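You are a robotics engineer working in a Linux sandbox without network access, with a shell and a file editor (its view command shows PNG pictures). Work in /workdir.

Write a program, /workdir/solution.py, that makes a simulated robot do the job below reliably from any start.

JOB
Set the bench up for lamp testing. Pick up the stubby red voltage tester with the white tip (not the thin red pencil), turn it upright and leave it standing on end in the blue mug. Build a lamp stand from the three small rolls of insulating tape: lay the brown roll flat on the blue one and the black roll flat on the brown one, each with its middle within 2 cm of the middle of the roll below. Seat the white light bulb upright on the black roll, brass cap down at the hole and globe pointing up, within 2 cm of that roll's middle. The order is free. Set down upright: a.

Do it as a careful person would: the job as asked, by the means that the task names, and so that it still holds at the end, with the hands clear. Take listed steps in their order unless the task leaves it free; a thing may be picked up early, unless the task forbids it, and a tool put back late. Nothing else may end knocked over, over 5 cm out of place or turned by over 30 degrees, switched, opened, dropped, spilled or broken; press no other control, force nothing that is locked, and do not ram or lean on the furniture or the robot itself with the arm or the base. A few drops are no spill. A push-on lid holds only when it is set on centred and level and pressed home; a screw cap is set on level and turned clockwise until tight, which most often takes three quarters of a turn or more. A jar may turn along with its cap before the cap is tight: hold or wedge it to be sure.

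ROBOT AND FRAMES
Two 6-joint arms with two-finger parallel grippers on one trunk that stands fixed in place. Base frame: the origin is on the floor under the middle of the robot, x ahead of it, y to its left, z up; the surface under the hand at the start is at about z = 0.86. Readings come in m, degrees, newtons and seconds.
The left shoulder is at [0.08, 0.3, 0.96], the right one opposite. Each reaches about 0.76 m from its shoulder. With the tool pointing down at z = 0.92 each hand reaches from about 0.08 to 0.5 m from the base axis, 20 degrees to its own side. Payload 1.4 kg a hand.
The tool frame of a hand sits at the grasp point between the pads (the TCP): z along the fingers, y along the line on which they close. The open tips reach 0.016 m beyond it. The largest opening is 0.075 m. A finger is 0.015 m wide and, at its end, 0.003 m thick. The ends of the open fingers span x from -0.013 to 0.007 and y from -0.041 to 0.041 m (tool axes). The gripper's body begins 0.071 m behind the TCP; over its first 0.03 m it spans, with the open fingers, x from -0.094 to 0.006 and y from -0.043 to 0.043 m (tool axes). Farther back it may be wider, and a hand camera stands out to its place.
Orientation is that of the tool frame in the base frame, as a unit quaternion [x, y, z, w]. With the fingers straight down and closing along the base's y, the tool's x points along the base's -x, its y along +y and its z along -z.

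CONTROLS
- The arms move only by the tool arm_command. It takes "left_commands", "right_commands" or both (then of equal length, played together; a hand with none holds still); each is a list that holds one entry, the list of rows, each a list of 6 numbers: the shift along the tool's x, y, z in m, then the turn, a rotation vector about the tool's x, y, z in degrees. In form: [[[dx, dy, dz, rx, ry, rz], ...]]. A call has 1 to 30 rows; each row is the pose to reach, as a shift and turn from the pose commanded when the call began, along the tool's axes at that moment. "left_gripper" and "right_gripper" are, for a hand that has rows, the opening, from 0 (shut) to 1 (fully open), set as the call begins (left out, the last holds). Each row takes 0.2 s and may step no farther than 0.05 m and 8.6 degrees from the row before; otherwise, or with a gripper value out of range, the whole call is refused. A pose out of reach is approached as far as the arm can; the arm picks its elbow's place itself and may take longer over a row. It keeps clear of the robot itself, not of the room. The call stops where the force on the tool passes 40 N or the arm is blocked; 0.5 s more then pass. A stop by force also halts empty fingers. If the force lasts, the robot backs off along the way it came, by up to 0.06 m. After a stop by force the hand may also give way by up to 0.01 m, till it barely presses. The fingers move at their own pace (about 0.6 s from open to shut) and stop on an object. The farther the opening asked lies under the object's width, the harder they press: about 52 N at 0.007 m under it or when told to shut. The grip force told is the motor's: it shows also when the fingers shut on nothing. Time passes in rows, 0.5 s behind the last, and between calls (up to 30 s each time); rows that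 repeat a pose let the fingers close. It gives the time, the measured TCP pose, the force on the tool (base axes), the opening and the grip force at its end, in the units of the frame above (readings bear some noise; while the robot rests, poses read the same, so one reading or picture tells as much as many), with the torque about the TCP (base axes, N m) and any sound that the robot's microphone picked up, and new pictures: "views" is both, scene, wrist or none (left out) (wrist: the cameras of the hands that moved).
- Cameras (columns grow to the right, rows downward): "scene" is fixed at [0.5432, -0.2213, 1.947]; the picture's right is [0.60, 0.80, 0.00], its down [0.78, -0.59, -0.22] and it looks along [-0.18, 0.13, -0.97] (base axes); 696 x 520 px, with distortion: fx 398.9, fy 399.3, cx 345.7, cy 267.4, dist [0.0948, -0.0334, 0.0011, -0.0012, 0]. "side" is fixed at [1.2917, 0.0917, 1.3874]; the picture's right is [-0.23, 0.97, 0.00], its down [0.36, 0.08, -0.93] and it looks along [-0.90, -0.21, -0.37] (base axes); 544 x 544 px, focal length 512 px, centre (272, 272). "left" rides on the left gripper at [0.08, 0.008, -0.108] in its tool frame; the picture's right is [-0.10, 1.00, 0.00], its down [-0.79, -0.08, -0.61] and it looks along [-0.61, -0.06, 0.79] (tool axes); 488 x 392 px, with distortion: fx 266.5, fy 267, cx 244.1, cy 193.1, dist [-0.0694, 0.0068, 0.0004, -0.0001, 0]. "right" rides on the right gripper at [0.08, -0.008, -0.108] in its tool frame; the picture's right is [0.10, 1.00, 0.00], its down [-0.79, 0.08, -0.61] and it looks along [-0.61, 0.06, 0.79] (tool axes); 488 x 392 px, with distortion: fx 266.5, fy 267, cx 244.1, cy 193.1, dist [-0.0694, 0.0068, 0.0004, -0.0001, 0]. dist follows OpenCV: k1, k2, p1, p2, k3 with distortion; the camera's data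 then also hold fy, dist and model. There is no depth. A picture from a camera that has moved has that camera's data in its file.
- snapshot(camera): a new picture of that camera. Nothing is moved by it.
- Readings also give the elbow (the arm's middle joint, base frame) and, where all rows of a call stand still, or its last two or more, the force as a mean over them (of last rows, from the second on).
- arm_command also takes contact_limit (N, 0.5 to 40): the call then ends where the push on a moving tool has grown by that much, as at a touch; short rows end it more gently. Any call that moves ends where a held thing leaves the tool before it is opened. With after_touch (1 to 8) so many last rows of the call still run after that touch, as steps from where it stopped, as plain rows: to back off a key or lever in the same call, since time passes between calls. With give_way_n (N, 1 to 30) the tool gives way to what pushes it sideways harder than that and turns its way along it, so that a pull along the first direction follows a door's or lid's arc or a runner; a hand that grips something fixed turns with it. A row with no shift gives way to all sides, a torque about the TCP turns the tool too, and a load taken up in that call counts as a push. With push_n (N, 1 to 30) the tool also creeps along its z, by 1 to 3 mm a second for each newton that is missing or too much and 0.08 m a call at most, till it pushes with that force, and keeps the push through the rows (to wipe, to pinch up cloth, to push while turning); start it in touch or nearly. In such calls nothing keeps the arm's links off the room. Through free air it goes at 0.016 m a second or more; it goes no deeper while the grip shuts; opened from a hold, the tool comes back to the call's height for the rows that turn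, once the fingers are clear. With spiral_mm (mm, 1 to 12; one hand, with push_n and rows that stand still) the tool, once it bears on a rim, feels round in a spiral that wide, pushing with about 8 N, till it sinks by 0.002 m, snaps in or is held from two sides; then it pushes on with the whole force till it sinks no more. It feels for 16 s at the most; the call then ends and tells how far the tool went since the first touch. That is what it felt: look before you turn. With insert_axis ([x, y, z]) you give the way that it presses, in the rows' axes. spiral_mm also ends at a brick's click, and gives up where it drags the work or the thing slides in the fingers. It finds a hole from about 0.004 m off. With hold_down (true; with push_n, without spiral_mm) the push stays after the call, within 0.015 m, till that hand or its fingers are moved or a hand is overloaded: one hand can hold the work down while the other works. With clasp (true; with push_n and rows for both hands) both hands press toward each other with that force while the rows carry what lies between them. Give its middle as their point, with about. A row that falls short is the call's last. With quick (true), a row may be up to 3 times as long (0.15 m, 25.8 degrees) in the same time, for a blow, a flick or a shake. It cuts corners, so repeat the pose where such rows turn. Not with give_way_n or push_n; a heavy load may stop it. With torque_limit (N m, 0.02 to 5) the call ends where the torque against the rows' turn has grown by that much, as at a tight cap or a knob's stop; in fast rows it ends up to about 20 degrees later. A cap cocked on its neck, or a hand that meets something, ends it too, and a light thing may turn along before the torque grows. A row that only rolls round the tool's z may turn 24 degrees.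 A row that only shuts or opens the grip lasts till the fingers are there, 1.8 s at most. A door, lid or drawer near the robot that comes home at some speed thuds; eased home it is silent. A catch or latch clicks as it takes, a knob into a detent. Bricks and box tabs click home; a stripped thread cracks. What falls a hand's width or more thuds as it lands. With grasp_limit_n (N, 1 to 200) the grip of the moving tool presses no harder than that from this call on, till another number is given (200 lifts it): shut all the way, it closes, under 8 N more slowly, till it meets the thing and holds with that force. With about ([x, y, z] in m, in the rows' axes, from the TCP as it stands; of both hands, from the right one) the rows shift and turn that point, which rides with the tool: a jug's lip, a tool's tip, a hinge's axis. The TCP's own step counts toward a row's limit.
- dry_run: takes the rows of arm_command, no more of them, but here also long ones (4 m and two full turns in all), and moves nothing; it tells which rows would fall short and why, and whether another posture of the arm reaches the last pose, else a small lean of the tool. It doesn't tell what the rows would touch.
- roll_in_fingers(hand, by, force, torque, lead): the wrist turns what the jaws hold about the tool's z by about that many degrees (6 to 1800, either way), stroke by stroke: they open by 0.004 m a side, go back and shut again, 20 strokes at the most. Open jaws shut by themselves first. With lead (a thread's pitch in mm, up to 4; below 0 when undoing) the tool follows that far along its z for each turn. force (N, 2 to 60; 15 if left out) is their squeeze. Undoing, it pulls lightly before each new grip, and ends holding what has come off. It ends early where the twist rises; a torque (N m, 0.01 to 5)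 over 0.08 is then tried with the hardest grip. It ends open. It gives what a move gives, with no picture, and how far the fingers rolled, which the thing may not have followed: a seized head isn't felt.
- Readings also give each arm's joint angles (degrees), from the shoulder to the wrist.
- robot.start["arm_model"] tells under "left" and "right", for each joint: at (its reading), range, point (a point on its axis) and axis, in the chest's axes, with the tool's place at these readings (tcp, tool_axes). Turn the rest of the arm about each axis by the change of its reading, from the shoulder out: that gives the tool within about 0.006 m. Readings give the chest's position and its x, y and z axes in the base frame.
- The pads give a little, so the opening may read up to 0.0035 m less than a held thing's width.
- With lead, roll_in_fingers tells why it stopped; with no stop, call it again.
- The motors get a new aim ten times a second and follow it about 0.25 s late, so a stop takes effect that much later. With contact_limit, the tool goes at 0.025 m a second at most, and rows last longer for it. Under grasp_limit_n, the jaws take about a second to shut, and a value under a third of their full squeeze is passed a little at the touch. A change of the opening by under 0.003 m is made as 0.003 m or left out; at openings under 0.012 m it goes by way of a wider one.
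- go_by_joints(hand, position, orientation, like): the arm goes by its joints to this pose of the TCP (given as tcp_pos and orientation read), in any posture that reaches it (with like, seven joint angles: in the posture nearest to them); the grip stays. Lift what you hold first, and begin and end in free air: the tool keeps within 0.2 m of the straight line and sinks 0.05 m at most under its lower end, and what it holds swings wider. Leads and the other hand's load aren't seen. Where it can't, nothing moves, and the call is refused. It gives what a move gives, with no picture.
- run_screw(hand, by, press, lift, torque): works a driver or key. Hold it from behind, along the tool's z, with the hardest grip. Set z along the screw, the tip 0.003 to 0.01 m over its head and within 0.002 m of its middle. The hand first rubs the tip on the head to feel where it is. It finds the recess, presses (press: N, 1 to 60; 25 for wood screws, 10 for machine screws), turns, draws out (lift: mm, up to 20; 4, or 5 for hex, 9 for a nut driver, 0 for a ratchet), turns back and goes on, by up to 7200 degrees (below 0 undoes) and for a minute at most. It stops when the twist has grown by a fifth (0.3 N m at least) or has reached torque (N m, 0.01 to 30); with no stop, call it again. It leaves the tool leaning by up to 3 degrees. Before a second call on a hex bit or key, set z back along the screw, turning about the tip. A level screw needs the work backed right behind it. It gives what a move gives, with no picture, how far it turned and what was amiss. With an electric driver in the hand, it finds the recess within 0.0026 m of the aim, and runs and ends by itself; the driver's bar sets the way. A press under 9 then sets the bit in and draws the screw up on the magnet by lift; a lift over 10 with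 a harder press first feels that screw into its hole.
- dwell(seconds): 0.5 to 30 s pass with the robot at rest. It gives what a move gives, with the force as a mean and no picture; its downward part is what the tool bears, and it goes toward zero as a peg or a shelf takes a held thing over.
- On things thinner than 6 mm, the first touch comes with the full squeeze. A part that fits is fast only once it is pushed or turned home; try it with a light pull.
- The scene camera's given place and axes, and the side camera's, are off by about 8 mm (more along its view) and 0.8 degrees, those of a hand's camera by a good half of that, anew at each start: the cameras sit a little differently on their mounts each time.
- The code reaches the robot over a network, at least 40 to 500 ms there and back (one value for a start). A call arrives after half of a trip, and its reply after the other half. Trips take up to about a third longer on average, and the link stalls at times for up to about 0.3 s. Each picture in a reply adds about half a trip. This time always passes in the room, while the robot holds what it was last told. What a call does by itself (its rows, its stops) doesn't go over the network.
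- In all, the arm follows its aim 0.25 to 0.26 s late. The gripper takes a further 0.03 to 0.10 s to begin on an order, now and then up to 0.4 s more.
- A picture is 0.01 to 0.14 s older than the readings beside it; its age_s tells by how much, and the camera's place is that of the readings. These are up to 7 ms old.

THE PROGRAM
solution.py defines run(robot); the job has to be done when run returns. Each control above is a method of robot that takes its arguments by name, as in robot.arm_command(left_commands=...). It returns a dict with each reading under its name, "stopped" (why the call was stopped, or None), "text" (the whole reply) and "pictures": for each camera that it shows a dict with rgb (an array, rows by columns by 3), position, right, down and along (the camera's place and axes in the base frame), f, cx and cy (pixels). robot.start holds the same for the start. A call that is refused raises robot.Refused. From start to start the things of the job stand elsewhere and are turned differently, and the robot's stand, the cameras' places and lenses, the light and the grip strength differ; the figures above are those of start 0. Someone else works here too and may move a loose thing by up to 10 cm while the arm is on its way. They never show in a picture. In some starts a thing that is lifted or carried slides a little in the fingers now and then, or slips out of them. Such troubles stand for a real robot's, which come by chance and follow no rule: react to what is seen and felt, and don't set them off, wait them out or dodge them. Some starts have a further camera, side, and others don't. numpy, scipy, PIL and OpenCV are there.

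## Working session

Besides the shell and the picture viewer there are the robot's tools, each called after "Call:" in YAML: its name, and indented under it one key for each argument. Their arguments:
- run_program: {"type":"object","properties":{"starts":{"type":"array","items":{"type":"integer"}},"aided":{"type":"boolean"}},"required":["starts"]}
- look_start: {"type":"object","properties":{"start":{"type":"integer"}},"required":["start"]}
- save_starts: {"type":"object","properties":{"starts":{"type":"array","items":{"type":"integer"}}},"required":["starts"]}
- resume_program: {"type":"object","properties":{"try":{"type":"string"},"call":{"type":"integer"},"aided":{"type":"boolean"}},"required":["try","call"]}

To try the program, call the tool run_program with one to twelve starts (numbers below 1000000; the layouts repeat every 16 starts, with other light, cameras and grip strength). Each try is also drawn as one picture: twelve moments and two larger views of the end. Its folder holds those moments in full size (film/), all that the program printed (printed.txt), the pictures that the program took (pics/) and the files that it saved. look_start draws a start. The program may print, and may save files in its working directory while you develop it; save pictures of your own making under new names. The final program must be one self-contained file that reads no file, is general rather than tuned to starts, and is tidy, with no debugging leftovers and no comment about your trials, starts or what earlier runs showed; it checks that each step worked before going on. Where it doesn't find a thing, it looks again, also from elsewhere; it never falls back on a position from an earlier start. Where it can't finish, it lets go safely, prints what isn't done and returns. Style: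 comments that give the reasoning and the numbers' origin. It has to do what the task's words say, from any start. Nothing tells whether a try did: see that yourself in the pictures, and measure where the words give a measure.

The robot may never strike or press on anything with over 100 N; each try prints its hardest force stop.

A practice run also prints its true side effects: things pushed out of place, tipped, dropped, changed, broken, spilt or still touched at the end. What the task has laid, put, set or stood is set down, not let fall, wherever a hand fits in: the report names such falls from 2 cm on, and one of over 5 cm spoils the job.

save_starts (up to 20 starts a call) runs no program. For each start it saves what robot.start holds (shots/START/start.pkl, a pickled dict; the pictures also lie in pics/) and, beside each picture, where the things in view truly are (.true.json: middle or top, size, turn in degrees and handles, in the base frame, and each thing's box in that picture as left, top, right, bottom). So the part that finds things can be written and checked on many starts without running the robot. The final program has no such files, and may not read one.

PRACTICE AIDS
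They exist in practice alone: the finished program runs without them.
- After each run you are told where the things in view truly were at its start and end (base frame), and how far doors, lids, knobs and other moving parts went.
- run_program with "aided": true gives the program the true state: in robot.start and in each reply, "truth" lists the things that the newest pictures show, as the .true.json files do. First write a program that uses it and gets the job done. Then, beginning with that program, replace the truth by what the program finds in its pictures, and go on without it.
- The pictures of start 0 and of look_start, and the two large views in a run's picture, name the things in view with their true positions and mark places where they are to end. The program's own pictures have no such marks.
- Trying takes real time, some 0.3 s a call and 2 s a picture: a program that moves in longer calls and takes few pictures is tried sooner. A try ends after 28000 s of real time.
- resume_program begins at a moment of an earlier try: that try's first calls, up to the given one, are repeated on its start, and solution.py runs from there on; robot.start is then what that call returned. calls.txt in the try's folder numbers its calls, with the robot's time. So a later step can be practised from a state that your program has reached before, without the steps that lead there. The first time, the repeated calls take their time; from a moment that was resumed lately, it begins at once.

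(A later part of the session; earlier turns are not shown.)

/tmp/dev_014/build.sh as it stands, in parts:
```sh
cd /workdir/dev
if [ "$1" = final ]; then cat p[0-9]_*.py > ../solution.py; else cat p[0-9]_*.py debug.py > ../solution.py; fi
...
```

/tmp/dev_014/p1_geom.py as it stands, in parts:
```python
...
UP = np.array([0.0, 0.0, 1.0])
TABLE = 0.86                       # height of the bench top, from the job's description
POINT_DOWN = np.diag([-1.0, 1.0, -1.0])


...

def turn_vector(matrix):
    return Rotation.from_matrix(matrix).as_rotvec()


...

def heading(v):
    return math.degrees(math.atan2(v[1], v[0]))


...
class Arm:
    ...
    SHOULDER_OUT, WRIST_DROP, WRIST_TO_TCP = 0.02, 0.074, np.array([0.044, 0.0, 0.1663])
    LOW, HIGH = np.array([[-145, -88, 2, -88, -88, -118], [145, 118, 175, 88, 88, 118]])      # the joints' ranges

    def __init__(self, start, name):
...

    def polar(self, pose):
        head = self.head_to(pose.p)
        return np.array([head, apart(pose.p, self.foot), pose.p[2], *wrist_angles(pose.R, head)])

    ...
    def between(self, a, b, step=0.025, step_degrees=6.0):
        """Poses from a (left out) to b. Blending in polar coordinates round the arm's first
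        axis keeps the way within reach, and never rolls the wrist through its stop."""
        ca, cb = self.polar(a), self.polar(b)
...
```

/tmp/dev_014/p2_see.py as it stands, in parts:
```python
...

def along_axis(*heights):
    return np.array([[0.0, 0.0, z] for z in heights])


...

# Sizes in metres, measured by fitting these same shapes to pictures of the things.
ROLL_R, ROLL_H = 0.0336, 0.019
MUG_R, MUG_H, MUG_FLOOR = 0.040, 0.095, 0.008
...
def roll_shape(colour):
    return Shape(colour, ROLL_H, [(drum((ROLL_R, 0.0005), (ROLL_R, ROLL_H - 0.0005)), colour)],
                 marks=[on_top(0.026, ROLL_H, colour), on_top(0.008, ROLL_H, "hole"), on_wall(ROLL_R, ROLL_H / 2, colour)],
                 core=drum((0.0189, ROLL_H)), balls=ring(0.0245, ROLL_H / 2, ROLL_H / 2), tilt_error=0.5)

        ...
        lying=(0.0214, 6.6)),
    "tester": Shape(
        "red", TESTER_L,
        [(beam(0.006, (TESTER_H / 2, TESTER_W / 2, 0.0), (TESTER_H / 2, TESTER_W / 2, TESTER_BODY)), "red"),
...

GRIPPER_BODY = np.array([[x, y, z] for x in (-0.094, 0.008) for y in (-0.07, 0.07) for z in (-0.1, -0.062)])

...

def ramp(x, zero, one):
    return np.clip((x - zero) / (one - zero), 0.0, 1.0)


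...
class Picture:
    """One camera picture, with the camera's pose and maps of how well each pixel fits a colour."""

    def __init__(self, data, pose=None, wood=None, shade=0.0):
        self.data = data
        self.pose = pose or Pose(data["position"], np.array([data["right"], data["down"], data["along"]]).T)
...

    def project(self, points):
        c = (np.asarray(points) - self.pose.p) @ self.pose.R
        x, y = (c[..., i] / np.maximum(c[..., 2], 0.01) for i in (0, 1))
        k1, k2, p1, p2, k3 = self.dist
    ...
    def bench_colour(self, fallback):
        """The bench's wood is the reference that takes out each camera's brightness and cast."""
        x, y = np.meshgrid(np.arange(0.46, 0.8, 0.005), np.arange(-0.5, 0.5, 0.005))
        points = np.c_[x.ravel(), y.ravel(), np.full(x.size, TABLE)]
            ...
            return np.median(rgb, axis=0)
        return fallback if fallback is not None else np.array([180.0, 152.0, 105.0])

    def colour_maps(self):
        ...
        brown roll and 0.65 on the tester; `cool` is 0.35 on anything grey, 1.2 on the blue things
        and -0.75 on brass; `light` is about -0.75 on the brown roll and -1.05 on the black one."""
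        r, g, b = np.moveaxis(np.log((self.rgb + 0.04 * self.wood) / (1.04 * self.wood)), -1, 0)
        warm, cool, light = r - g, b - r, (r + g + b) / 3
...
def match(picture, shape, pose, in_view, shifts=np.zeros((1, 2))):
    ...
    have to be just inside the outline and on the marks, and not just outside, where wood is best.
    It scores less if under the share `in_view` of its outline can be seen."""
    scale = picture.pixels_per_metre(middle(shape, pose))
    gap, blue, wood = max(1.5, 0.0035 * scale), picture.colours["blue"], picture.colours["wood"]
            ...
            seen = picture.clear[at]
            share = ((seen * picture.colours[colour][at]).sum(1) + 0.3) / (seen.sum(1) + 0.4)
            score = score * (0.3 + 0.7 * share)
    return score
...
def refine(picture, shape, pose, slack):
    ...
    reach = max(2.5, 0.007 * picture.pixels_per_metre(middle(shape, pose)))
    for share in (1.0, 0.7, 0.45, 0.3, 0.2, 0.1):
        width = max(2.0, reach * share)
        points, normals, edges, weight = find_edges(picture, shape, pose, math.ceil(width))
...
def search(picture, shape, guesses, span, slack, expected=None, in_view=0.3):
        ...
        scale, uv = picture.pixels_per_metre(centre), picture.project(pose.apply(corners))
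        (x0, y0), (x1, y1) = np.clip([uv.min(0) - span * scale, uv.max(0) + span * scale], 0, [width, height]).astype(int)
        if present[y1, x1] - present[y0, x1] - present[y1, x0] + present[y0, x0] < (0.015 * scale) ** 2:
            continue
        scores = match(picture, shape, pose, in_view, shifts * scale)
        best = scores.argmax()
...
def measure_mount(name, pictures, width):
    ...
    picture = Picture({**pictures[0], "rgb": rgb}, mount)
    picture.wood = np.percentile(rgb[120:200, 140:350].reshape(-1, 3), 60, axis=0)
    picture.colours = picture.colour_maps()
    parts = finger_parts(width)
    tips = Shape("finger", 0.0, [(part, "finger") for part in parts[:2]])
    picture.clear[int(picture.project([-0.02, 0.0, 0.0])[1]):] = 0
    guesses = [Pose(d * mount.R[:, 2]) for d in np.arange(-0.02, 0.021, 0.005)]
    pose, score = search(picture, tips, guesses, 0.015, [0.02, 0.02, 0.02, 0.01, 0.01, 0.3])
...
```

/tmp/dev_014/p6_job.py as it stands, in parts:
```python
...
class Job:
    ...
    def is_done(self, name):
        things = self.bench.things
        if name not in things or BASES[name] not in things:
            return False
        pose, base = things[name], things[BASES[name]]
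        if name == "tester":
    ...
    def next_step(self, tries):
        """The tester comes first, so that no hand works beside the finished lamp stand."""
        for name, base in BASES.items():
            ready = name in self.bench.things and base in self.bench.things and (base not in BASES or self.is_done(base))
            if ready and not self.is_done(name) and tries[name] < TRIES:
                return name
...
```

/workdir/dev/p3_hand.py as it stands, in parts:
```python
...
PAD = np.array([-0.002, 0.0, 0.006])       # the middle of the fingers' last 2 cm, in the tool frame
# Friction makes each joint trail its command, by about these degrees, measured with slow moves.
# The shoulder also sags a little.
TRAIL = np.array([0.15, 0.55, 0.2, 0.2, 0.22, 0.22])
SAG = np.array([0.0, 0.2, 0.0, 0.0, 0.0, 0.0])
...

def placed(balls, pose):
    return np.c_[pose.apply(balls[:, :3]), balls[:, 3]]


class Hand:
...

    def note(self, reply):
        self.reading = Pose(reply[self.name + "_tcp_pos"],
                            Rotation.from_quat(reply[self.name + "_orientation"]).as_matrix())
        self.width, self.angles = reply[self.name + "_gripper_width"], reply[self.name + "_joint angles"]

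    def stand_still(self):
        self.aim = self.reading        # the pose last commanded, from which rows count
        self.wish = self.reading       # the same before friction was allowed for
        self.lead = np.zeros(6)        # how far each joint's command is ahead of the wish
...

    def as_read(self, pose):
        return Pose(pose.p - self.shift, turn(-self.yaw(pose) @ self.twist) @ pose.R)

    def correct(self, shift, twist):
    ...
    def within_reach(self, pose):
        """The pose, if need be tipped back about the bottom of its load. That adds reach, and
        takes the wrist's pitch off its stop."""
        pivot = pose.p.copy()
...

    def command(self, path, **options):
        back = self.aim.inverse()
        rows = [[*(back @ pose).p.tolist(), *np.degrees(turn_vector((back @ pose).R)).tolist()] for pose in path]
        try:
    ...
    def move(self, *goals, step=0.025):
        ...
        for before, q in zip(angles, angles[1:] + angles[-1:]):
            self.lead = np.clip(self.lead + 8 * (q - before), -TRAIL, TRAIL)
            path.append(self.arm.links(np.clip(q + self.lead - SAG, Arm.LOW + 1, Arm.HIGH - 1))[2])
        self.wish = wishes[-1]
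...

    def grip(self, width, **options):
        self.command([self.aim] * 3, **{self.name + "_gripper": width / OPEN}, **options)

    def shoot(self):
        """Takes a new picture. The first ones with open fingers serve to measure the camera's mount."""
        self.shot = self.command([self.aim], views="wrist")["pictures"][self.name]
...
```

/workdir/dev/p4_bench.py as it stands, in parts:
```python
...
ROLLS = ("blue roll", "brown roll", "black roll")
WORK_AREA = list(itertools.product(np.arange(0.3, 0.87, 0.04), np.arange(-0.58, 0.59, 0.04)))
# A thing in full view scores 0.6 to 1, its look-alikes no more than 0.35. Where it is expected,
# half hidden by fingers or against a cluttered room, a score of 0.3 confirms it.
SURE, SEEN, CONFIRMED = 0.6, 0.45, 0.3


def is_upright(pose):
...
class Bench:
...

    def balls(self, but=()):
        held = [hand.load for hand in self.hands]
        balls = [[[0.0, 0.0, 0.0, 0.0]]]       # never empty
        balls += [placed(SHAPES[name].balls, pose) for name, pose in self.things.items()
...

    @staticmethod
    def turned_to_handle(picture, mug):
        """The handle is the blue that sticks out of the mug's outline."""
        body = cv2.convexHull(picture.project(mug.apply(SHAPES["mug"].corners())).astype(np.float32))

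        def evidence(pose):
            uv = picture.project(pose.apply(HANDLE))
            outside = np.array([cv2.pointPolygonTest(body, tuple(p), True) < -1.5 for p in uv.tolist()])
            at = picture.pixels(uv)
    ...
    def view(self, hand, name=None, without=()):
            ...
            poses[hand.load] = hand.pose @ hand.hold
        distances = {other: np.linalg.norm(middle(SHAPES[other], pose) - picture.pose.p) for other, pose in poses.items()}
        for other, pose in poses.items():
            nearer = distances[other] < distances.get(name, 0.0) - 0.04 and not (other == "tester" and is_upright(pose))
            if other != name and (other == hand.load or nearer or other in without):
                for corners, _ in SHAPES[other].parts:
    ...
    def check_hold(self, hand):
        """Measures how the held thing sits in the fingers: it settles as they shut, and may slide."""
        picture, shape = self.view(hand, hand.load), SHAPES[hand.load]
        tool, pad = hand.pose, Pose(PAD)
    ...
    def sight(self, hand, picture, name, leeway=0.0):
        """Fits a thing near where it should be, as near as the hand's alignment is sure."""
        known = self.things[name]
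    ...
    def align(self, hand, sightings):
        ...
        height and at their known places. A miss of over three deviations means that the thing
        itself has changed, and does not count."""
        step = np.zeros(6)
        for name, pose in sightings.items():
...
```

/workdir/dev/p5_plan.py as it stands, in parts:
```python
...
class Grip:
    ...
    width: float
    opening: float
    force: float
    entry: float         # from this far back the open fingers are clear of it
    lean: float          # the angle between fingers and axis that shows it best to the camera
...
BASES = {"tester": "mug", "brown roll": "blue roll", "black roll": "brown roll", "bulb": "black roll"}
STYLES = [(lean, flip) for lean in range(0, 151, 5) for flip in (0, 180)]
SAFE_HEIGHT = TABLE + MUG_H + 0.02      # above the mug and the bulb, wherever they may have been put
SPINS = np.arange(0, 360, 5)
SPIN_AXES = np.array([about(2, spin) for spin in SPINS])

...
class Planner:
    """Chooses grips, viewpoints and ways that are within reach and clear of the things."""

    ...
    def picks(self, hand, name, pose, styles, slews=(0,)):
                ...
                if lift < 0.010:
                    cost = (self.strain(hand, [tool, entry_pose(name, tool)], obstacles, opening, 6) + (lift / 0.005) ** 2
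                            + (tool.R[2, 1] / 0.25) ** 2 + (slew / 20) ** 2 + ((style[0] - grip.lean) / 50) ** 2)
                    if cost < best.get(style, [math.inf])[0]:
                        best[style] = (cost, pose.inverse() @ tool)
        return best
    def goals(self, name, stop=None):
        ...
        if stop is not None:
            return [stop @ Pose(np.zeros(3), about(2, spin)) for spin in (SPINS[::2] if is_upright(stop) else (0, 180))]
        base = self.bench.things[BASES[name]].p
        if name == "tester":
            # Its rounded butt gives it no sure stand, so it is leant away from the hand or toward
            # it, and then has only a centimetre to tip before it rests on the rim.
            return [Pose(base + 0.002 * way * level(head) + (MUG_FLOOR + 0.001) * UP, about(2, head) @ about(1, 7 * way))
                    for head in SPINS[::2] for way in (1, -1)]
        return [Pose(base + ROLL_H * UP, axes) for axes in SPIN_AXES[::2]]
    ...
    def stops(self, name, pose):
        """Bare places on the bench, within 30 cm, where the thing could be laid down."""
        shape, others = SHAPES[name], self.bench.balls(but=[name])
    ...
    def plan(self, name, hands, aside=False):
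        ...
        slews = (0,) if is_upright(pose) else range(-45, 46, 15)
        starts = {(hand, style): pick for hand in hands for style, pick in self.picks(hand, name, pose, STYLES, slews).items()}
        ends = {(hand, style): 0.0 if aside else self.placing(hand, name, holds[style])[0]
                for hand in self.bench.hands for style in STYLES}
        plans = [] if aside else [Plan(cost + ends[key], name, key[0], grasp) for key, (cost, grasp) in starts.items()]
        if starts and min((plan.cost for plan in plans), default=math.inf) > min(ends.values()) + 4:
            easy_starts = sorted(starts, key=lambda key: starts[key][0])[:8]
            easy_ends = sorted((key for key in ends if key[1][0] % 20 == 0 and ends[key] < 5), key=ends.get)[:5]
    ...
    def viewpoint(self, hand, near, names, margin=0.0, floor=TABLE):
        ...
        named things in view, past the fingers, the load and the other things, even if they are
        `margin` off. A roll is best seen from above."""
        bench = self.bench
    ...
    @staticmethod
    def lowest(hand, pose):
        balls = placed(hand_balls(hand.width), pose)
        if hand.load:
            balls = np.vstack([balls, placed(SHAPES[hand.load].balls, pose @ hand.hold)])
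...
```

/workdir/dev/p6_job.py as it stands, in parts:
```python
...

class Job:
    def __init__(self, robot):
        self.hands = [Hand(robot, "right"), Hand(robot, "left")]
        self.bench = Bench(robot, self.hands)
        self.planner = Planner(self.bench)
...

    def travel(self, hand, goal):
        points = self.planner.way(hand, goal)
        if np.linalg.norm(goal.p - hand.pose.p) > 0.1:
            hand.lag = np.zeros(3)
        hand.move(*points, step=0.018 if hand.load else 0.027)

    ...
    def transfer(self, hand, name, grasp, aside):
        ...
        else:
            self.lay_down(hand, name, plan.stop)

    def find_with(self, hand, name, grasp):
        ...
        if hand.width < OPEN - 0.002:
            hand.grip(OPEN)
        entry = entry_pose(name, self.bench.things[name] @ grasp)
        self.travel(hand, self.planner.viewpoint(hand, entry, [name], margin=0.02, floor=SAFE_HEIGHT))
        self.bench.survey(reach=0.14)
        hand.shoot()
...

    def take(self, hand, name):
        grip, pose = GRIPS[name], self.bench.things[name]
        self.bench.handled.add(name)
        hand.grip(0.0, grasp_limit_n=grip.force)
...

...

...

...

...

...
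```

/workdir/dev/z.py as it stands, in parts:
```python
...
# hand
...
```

View /workdir/runs/015_start67/dbg0.jpg

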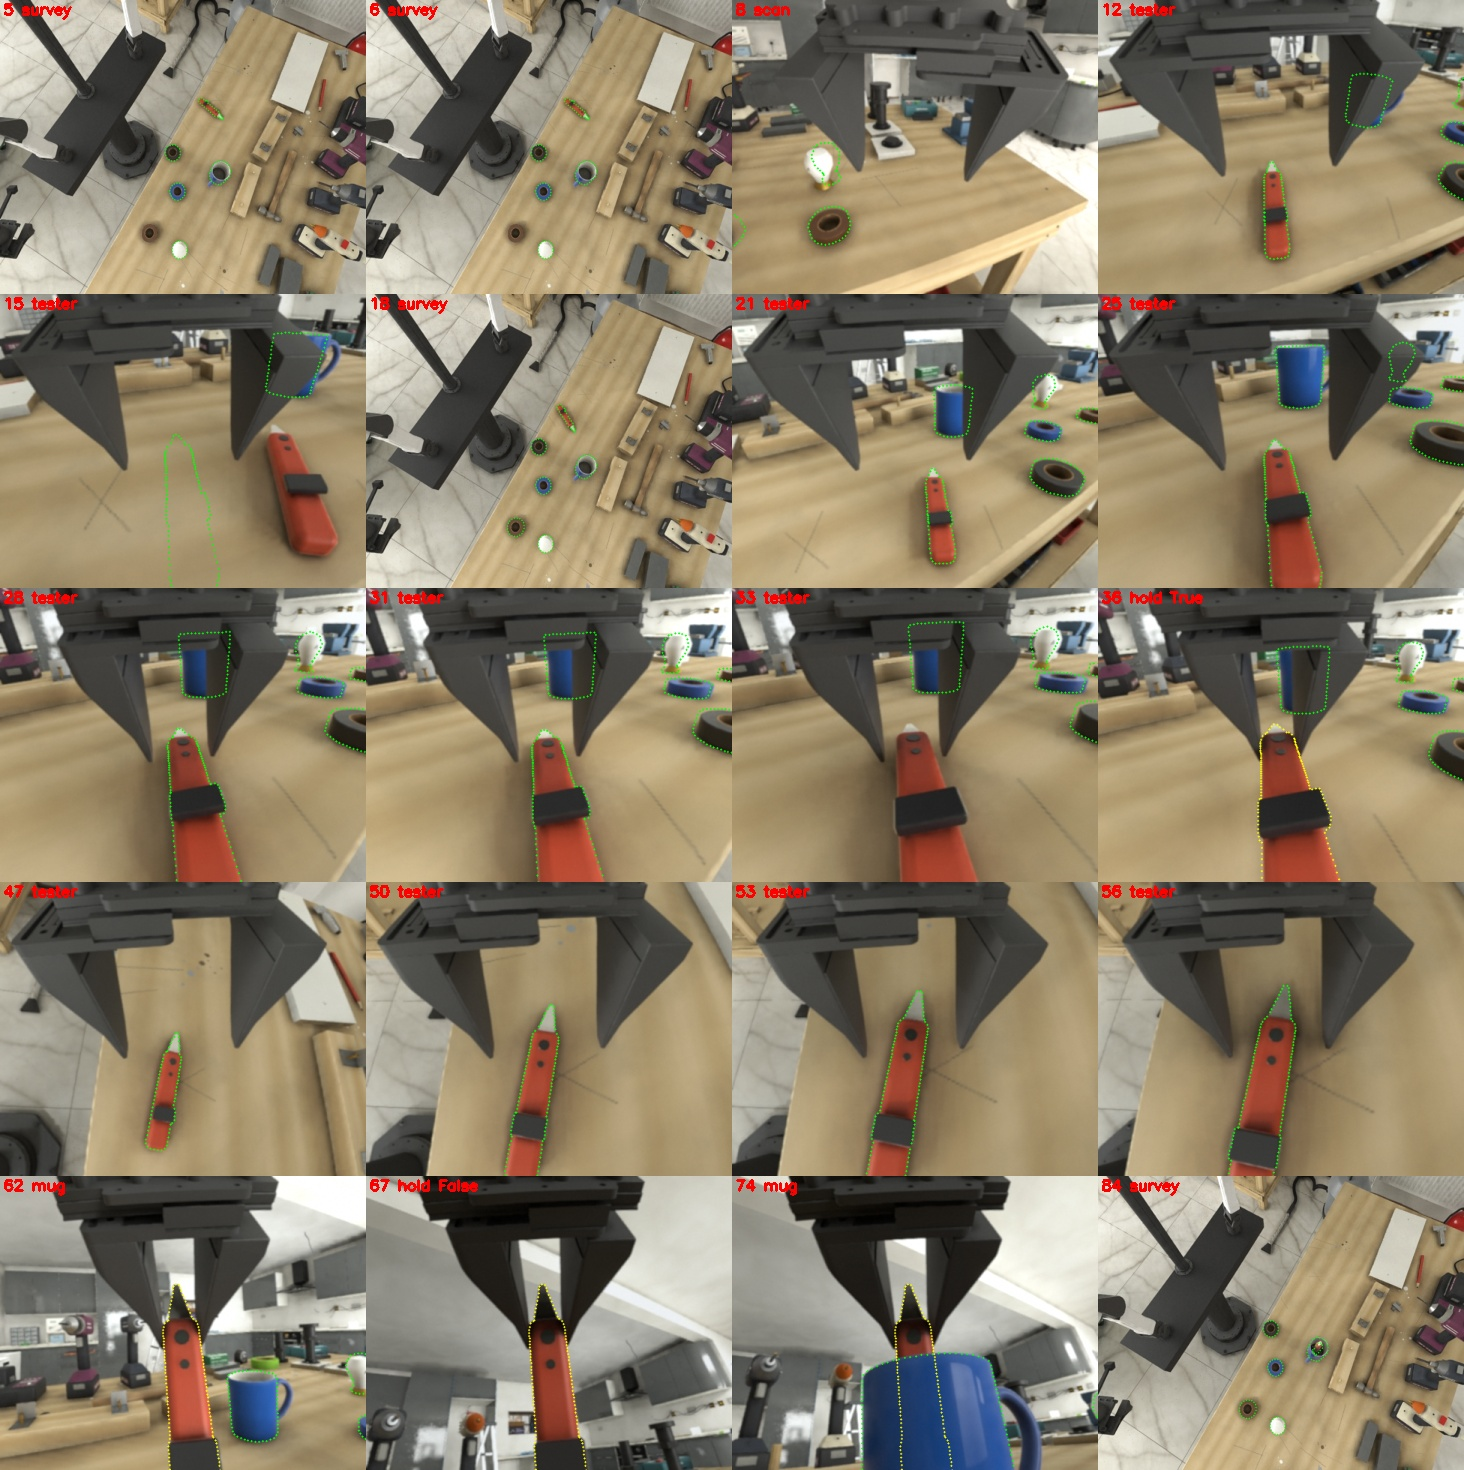

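```bash
cd /workdir/dev; python - <<'E'
from ed import sub, between
# ---------------- behaviour
between('p6_job.py','    def let_go(self):','    # ------------------------------------------------------------------ the whole','''    def let_go(self):
        """The last resort: what is still held is lowered till it bears, and let go. Friction swamps
        so light a touch in the force reading; it shows in the hand staying 12 mm behind its goal."""
        for hand in self.hands:
            if hand.load:
                hand.load, goal = None, hand.pose
                with contextlib.suppress(Trouble):
                    while hand.pose.p[2] < goal.p[2] + 0.012 and goal.p[2] > TABLE - 0.02:
                        goal = goal.shifted(-0.008 * UP)
                        hand.move(goal, step=0.004)
                with contextlib.suppress(Trouble):
                    hand.grip(OPEN)
                    self.back_out(hand)

''')
sub('p6_job.py','''                        hand.grip(OPEN)
                        hand.move(hand.within_reach(hand.pose.shifted(0.025 * UP - 0.04 * hand.pose.R[:, 2])), step=0.01)
''','''                        self.back_out(hand)
''')
sub('p6_job.py','''                    hand.grip(OPEN)
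                    self.back_out(hand)
''','''                    self.back_out(hand)
''')
sub('p6_job.py','''    def clear_up(self):
''','''    @staticmethod
    def back_out(hand):
        """Opens the fingers and draws them back and up, clear of whatever is between them."""
        hand.grip(OPEN)
        hand.move(hand.within_reach(hand.pose.shifted(0.025 * UP - 0.04 * hand.pose.R[:, 2])), step=0.01)

    def clear_up(self):
''')
sub('p6_job.py','reach=0.14','NEARBY',0)
E
mkdir -p /tmp/pre; cat p[0-9]_*.py > /tmp/pre/before.py
python - <<'E'
import sys; sys.path.insert(0,'/workdir/dev')
from ed import sub, between
f='p1_geom.py'
s=open(f).read()
open(f,'w').write('''"""Sets the bench up for lamp testing: stands the voltage tester in the mug, stacks the brown and
the black roll on the blue one, and seats the bulb on top.

Seeing. Each thing is a small solid model whose outline is fitted to the colour edges of a picture,
which gives its pose without any depth. The scene camera finds the things and sets the frame in
which they are noted. The arms' readings are off by millimetres and degrees, so a hand aligns itself
by its own camera before every grip and every setting down.

Planning. For each step the grips of both arms are ranked by reach and by the room that they leave.
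If no one grip can both take a thing and set it down, the thing is laid down between two grips.

Checking. A hand looks after every short move near a thing, measures how its load sits in the
fingers, and measures each new layer of the pile. Whatever goes wrong raises Trouble: the load is
then put back, the bench is surveyed anew and the step is begun again.

Lengths are in metres and angles in degrees, unless they are said to be radians.
"""

'''+s)
sub(f,'''POINT_DOWN = np.diag([-1.0, 1.0, -1.0])
''','''POINT_DOWN = np.diag([-1.0, 1.0, -1.0])      # the tool's axes with the fingers straight down
''')
sub(f,'''TABLE = 0.86                       # height''','''TABLE = 0.86                                 # height''')
sub(f,'''def turn_vector(matrix):
''','''def turn_vector(matrix):
    """Rotation vector in radians of a rotation matrix."""
''')
sub(f,'''def heading(v):
''','''def heading(v):
    """The direction of a vector seen from above: 0 is ahead and 90 to the left."""
''')
sub(f,'''    LOW, HIGH = np.array([[-145, -88, 2, -88, -88, -118], [145, 118, 175, 88, 88, 118]])      # the joints' ranges
''','''    # The joints' ranges, from the same model, less 2 degrees.
    LOW, HIGH = np.array([[-145, -88, 2, -88, -88, -118], [145, 118, 175, 88, 88, 118]])
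''')
sub(f,'''    def polar(self, pose):
''','''    def polar(self, pose):
        """A pose as heading, distance and height from the arm's first axis, tilt, swing and roll."""
''')
sub(f,'''        axis keeps the way within reach, and never rolls the wrist through its stop."""''','''        axis keeps the way within reach, and never rolls the wrist through its stop. The steps
        leave room for the friction lead under a row's limits of 0.05 m and 8.6 degrees."""''')

f='p2_see.py'
sub(f,'''def along_axis(*heights):
''','''def along_axis(*heights):
    """Points on the z axis."""
''')
sub(f,'''# Sizes in metres, measured by fitting these same shapes to pictures of the things.
''','''# All sizes down to the end of SHAPES come from fitting these same shapes to pictures of the things.
''')
sub(f,'''    return Shape(colour, ROLL_H, [(drum((ROLL_R, 0.0005), (ROLL_R, ROLL_H - 0.0005)), colour)],
                 marks=[on_top(0.026, ROLL_H, colour), on_top(0.008, ROLL_H, "hole"), on_wall(ROLL_R, ROLL_H / 2, colour)],
                 core=''','''    """A roll of tape. Its dark hole and the pale rim of its card core tell it from other round things."""
    marks = [on_top(0.026, ROLL_H, colour), on_top(0.008, ROLL_H, "hole"), on_wall(ROLL_R, ROLL_H / 2, colour)]
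    return Shape(colour, ROLL_H, [(drum((ROLL_R, 0.0005), (ROLL_R, ROLL_H - 0.0005)), colour)], marks,
                 core=''')
sub(f,'''    "tester": Shape(
''','''    # Its width, white tip and black switch set the tester apart from the red pencil, and the mark
    # behind its butt from any longer red handle. Its x points to the side that has the switch.
    "tester": Shape(
''')
sub(f,'''GRIPPER_BODY = np.array''','''# The gripper's body as described, and as wide as the rails on which the open fingers run.
GRIPPER_BODY = np.array''')
sub(f,'''def ramp(x, zero, one):
''','''def ramp(x, zero, one):
    """A soft threshold: 0 up to `zero`, 1 from `one` on, in either direction."""
''')
sub(f,'''    """One camera picture, with the camera's pose and maps of how well each pixel fits a colour."""
''','''    """One camera picture, with the camera's pose and maps of how well each pixel fits a colour.
    `wood` is the bench's colour in case too little of it shows. `shade` is how much darker (as a
    log ratio) the tester's white tip may be, since a hand that is close casts its shadow on it."""
''')
sub(f,'''    def project(self, points):
''','''    def project(self, points):
        """Pixel positions of points, by OpenCV's lens model."""
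''')
sub(f,'''        """The bench's wood is the reference that takes out each camera's brightness and cast."""
''','''        """The bench's wood is the reference that takes out each camera's brightness and cast: the
        median of the yellowish, unclipped pixels on the front part of the bench, which is mostly bare."""
''')
sub(f,'''        return fallback if fallback is not None else np.array([180.0, 152.0, 105.0])
''','''        return fallback if fallback is not None else np.array([180.0, 152.0, 105.0])     # in neutral light
''')
sub(f,'''        and -0.75 on brass; `light` is about -0.75 on the brown roll and -1.05 on the black one."""''','''        and -0.75 on brass; `light` is about -0.75 on the brown roll and -1.05 on the black one.
        Each threshold lies about halfway between the colours that it has to part."""''')
sub(f,'''    It scores less if under the share `in_view` of its outline can be seen."""
''','''    It scores less if under the share `in_view` of its outline can be seen. "Just" is 3.5 mm,
    a little more than the search's grid."""
''')
sub(f,'''            share = ((seen * picture.colours[colour][at]).sum(1) + 0.3) / (seen.sum(1) + 0.4)
''','''            share = ((seen * picture.colours[colour][at]).sum(1) + 0.3) / (seen.sum(1) + 0.4)     # 3/4 if hidden
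''')
sub(f,'''    for share in (1.0, 0.7, 0.45, 0.3, 0.2, 0.1):
''','''    for share in (1.0, 0.7, 0.45, 0.3, 0.2, 0.1):       # edges are sought within 7 mm, then ever closer
''')
sub(f,'''        (x0, y0), (x1, y1) = np.clip([uv.min(0) - span * scale, uv.max(0) + span * scale], 0, [width, height]).astype(int)
        if present[y1, x1] - present[y0, x1] - present[y1, x0] + present[y0, x0] < (0.015 * scale) ** 2:
            continue
''','''        box = [uv.min(0) - span * scale, uv.max(0) + span * scale]
        (x0, y0), (x1, y1) = np.clip(box, 0, [width, height]).astype(int)
        if present[y1, x1] - present[y0, x1] - present[y1, x0] + present[y0, x0] < (0.015 * scale) ** 2:
            continue        # not even a patch of 15 mm has its colour
''')
sub(f,'''    picture.wood = np.percentile(rgb[120:200, 140:350].reshape(-1, 3), 60, axis=0)
''','''    picture.wood = np.percentile(rgb[120:200, 140:350].reshape(-1, 3), 60, axis=0)      # just beyond the tips
''')
sub(f,'''    picture.clear[int(picture.project([-0.02, 0.0, 0.0])[1]):] = 0
''','''    picture.clear[int(picture.project([-0.02, 0.0, 0.0])[1]):] = 0       # lower down the tips join their roots
''')

f='p3_hand.py'
sub(f,'''# Friction makes each joint trail its command, by about these degrees, measured with slow moves.
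# The shoulder also sags a little.
''','''# Friction makes each joint trail its command by about these degrees: half the play that its reading
# shows between a slow move there and back. The shoulder also sags a little under the arm's weight.
''')
sub(f,'''def placed(balls, pose):
''','''def placed(balls, pose):
    """Balls of a frame, in the frame in which that has this pose."""
''')
sub(f,'''    def note(self, reply):
''','''    def note(self, reply):
        """Takes this hand's readings from a reply."""
''')
sub(f,'''    def stand_still(self):
''','''    def stand_still(self):
        """Takes the pose as read for the one commanded."""
''')
sub(f,'''    def as_read(self, pose):
''','''    def as_read(self, pose):
        """What the motors read when the hand is at this pose."""
''')
sub(f,'''        """The pose, if need be tipped back about the bottom of its load. That adds reach, and
        takes the wrist's pitch off its stop."""''','''        """The pose, if need be tipped back about the bottom of its load, 3 degrees at a time. That
        adds reach, and takes the wrist's pitch off its stop."""''')
sub(f,'''    def command(self, path, **options):
''','''    def command(self, path, **options):
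        """One call through these poses, given as read. Raises Trouble if it ends early or the load is lost."""
''')
sub(f,'''            self.lead = np.clip(self.lead + 8 * (q - before), -TRAIL, TRAIL)
''','''            self.lead = np.clip(self.lead + 8 * (q - before), -TRAIL, TRAIL)      # it changes sides within 0.15 degrees
''')
sub(f,'''    def grip(self, width, **options):
''','''    def grip(self, width, **options):
        """Sets the opening. Three rows at rest cover the 0.6 s that the fingers take."""
''')
sub(f,'''        """Takes a new picture. The first ones with open fingers serve to measure the camera's mount."""''','''        """Takes a new picture. The first ones with open fingers also serve to measure the camera's
        mount, till the fingertips fit well."""''')

f='p4_bench.py'
sub(f,'''WORK_AREA = list(''','''# A 4 cm grid over all of the bench that the arms reach.
WORK_AREA = list(''')
sub(f,'''SURE, SEEN, CONFIRMED = 0.6, 0.45, 0.3
''','''SURE, SEEN, CONFIRMED = 0.6, 0.45, 0.3
NEARBY = 0.14        # someone may move a thing by 10 cm; the rest is one step of the grid
''')
sub(f,'''    def balls(self, but=()):
''','''    def balls(self, but=()):
        """Balls that fill the things which stand on the bench, to keep clear of."""
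''')
sub(f,'''        distances = {other: np.linalg.norm(middle(SHAPES[other], pose) - picture.pose.p) for other, pose in poses.items()}
        for other, pose in poses.items():
            nearer = distances[other] < distances.get(name, 0.0) - 0.04 and not (other == "tester" and is_upright(pose))
''','''        away = {other: np.linalg.norm(middle(SHAPES[other], pose) - picture.pose.p) for other, pose in poses.items()}
        for other, pose in poses.items():
            nearer = away[other] < away.get(name, 0.0) - 0.04 and not (other == "tester" and is_upright(pose))
''')
sub(f,'''        """Measures how the held thing sits in the fingers: it settles as they shut, and may slide."""''','''        """Measures how the held thing sits in the fingers: it settles as they shut, and may slide
        along them or swing between the pads. Where the picture does not tell, the last hold stays."""''')
sub(f,'''        """Fits a thing near where it should be, as near as the hand's alignment is sure."""''','''        """Fits a thing near where it should be: within three deviations of the hand's alignment."""''')
sub(f,'''        itself has changed, and does not count."""
''','''        itself has changed, and does not count. A fit is good to about 2 mm and 2 % of its distance."""
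''')

f='p5_plan.py'
sub(f,'''    opening: float
    force: float
''','''    opening: float
    force: float         # newtons
''')
sub(f,'''STYLES = [(lean''','''# A grip's style: the angle between the fingers and the thing's axis, and the side that the camera is on.
STYLES = [(lean''')
sub(f,'''SPINS = np.arange(0, 360, 5)
''','''SPINS = np.arange(0, 360, 5)            # the sides from which a hand may come at a thing
''')
sub(f,'''    """Chooses grips, viewpoints and ways that are within reach and clear of the things."""''','''    """Chooses grips, viewpoints and ways that are within reach and clear of the things. The costs
    of grips are scaled so that each awkwardness (a joint near its stop, a ball of the hand that
    nearly touches, jaws 15 degrees off level) adds about 1; what cannot be done costs infinity."""''')
sub(f,'''                    cost = (self.strain(hand, [tool, entry_pose(name, tool)], obstacles, opening, 6) + (lift / 0.005) ** 2
                            + (tool.R[2, 1] / 0.25) ** 2 + (slew / 20) ** 2 + ((style[0] - grip.lean) / 50) ** 2)
''','''                    cost = (self.strain(hand, [tool, entry_pose(name, tool)], obstacles, opening, 6)
                            + (lift / 0.005) ** 2 + (tool.R[2, 1] / 0.25) ** 2 + (slew / 20) ** 2
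                            + ((style[0] - grip.lean) / 50) ** 2)
''')
sub(f,'''            return [stop @ Pose(np.zeros(3), about(2, spin)) for spin in (SPINS[::2] if is_upright(stop) else (0, 180))]
''','''            spins = SPINS[::2] if is_upright(stop) else (0, 180)
            return [stop @ Pose(np.zeros(3), about(2, spin)) for spin in spins]
''')
sub(f,'''            return [Pose(base + 0.002 * way * level(head) + (MUG_FLOOR + 0.001) * UP, about(2, head) @ about(1, 7 * way))
''','''            foot = base + (MUG_FLOOR + 0.001) * UP
            return [Pose(foot + 0.002 * way * level(head), about(2, head) @ about(1, 7 * way))
''')
sub(f,'''        """Bare places on the bench, within 30 cm, where the thing could be laid down."""''','''        """Bare places on the bench, within 30 cm and 5 cm clear of the other things, where the
        thing could be laid down."""''')
sub(f,'''        starts = {(hand, style): pick for hand in hands for style, pick in self.picks(hand, name, pose, STYLES, slews).items()}
''','''        starts = {(hand, style): pick for hand in hands
                  for style, pick in self.picks(hand, name, pose, STYLES, slews).items()}
''')
sub(f,'''        if starts and min((plan.cost for plan in plans), default=math.inf) > min(ends.values()) + 4:
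''','''        # Two grips cost at least 2 more than the best setting down, so they are worked out only if one is awkward.
        if starts and min((plan.cost for plan in plans), default=math.inf) > min(ends.values()) + 4:
''')
sub(f,'''        `margin` off. A roll is best seen from above."""''','''        `margin` off. A roll is best seen from above. The cost is in metres of detour."""''')
sub(f,'''    def lowest(hand, pose):
''','''    def lowest(hand, pose):
        """The height of the lowest point of the hand and its load."""
''')

f='p6_job.py'
sub(f,'''class Job:
''','''class Job:
    """Does the steps with the two hands, and begins one again when it goes wrong."""

''')
sub(f,'''    def travel(self, hand, goal):
''','''    def travel(self, hand, goal):
        """Goes a clear way to the goal, at 9 cm a second with a load and half as fast again without."""
''')
sub(f,'''            hand.lag = np.zeros(3)
''','''            hand.lag = np.zeros(3)       # it held only for the posture that is left
''')
sub(f,'''    def take(self, hand, name):
''','''    def take(self, hand, name):
        """Grips and lifts the thing, and checks by the opening and by a picture that it is held.
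        The opening may read 3.5 mm under the thing's width; twice that means a miss."""
''')
sub(f,'''        if name == "tester":
            hold = hold @ Pose''','''        if name == "tester":         # and turn a flat side of it to each pad
            hold = hold @ Pose''')
sub(f,'''    def lay_down(self, hand, name, stop):
''','''    def lay_down(self, hand, stop):
        """Sets the load down on the bench, to be taken again later."""
''')
sub(f,'self.lay_down(hand, name, plan.stop)','self.lay_down(hand, plan.stop)')
sub(f,'''    def is_done(self, name):
''','''    def is_done(self, name):
        """Whether a step holds, by where the things were last seen."""
''')
E
sh build.sh final; awk 'length>120{print FILENAME":"FNR": "length}' p[0-9]_*.py; python -m pyflakes ../solution.py 2>&1 | head; python - <<'E'
import pickle
s=pickle.load(open('/workdir/shots/0/start.pkl','rb')); print(s['arm_model']['right']['range'])
E
```

```text
1755 ../solution.py
p6_job.py:323: 121
python3.13: No module named pyflakes
[[-148.0, 173.0], [-88.0, 118.0], [0.0, 0.0], [2.0, 175.0], [-88.0, 88.0], [2.0, 178.0], [-118.0, 118.0]]
```

```bash
cd /workdir/dev; python - <<'E'
from ed import sub
sub('p1_geom.py',"# The joints' ranges, from the same model, less 2 degrees.","# The joints' ranges that both arms have in that model, with the swing counted from its middle.")
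E
sed -n 323p p6_job.py; sh build.sh final; python - <<'E'
import ast,collections,re
src=open('/workdir/solution.py').read(); t=ast.parse(src)
names=collections.Counter(); defs=[]
for n in ast.walk(t):
    if isinstance(n,ast.Name) and isinstance(n.ctx,ast.Load): names[n.id]+=1
    if isinstance(n,ast.Attribute) and isinstance(n.ctx,ast.Load): names[n.attr]+=1
    if isinstance(n,(ast.FunctionDef,ast.ClassDef)): defs.append(n.name)
    if isinstance(n,ast.Attribute) and isinstance(n.ctx,ast.Store): defs.append(n.attr)
    if isinstance(n,ast.Name) and isinstance(n.ctx,ast.Store): defs.append(n.id)
    if isinstance(n,ast.alias): defs.append(n.asname or n.name)
print('unused',sorted({d for d in defs if not names[d]}))
for f in ast.walk(t):
    if isinstance(f,ast.FunctionDef):
        used={n.id for n in ast.walk(f) if isinstance(n,ast.Name) and isinstance(n.ctx,ast.Load)}
        st={n.id for n in ast.walk(f) if isinstance(n,ast.Name) and isinstance(n.ctx,ast.Store)}|{a.arg for a in f.args.args}
        if st-used-{'_','self'}: print(f.name,st-used-{'_','self'})
def strip(s):
    t=ast.parse(s)
    for n in ast.walk(t):
        if isinstance(n,(ast.FunctionDef,ast.ClassDef,ast.Module)) and ast.get_docstring(n): n.body=n.body[1:]
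    return ast.unparse(t).split('\n')
import difflib
print('\n'.join(l[:170] for l in difflib.unified_diff(strip(open('/tmp/pre/before.py').read()),strip(src),n=0,lineterm='') if not l.startswith('@@')))
E
```

```text
            ready = name in self.bench.things and base in self.bench.things and (base not in BASES or self.is_done(base))
1755 ../solution.py
unused ['_', '__init__', '__matmul__', 'run']
--- 
+++ 
-    return Shape(colour, ROLL_H, [(drum((ROLL_R, 0.0005), (ROLL_R, ROLL_H - 0.0005)), colour)], marks=[on_top(0.026, ROLL_H, colour), on_top(0.008, ROLL_H, 'hole'), on_w
+    marks = [on_top(0.026, ROLL_H, colour), on_top(0.008, ROLL_H, 'hole'), on_wall(ROLL_R, ROLL_H / 2, colour)]
+    return Shape(colour, ROLL_H, [(drum((ROLL_R, 0.0005), (ROLL_R, ROLL_H - 0.0005)), colour)], marks, core=drum((0.0189, ROLL_H)), balls=ring(0.0245, ROLL_H / 2, ROLL_H
-        (x0, y0), (x1, y1) = np.clip([uv.min(0) - span * scale, uv.max(0) + span * scale], 0, [width, height]).astype(int)
+        box = [uv.min(0) - span * scale, uv.max(0) + span * scale]
+        (x0, y0), (x1, y1) = np.clip(box, 0, [width, height]).astype(int)
+NEARBY = 0.14
-        distances = {other: np.linalg.norm(middle(SHAPES[other], pose) - picture.pose.p) for other, pose in poses.items()}
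+        away = {other: np.linalg.norm(middle(SHAPES[other], pose) - picture.pose.p) for other, pose in poses.items()}
-            nearer = distances[other] < distances.get(name, 0.0) - 0.04 and (not (other == 'tester' and is_upright(pose)))
+            nearer = away[other] < away.get(name, 0.0) - 0.04 and (not (other == 'tester' and is_upright(pose)))
-            return [stop @ Pose(np.zeros(3), about(2, spin)) for spin in (SPINS[::2] if is_upright(stop) else (0, 180))]
+            spins = SPINS[::2] if is_upright(stop) else (0, 180)
+            return [stop @ Pose(np.zeros(3), about(2, spin)) for spin in spins]
-            return [Pose(base + 0.002 * way * level(head) + (MUG_FLOOR + 0.001) * UP, about(2, head) @ about(1, 7 * way)) for head in SPINS[::2] for way in (1, -1)]
+            foot = base + (MUG_FLOOR + 0.001) * UP
+            return [Pose(foot + 0.002 * way * level(head), about(2, head) @ about(1, 7 * way)) for head in SPINS[::2] for way in (1, -1)]
-            self.lay_down(hand, name, plan.stop)
+            self.lay_down(hand, plan.stop)
-    def lay_down(self, hand, name, stop):
+    def lay_down(self, hand, stop):
```

```bash
cd /workdir/dev; python - <<'E'
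from ed import sub
sub('p6_job.py','''        for name, base in BASES.items():
            ready = name in self.bench.things and base in self.bench.things and (base not in BASES or self.is_done(base))
''','''        things = self.bench.things
        for name, base in BASES.items():
            ready = name in things and base in things and (base not in BASES or self.is_done(base))
''')
E
sh build.sh
```

```text
1844 ../solution.py
```

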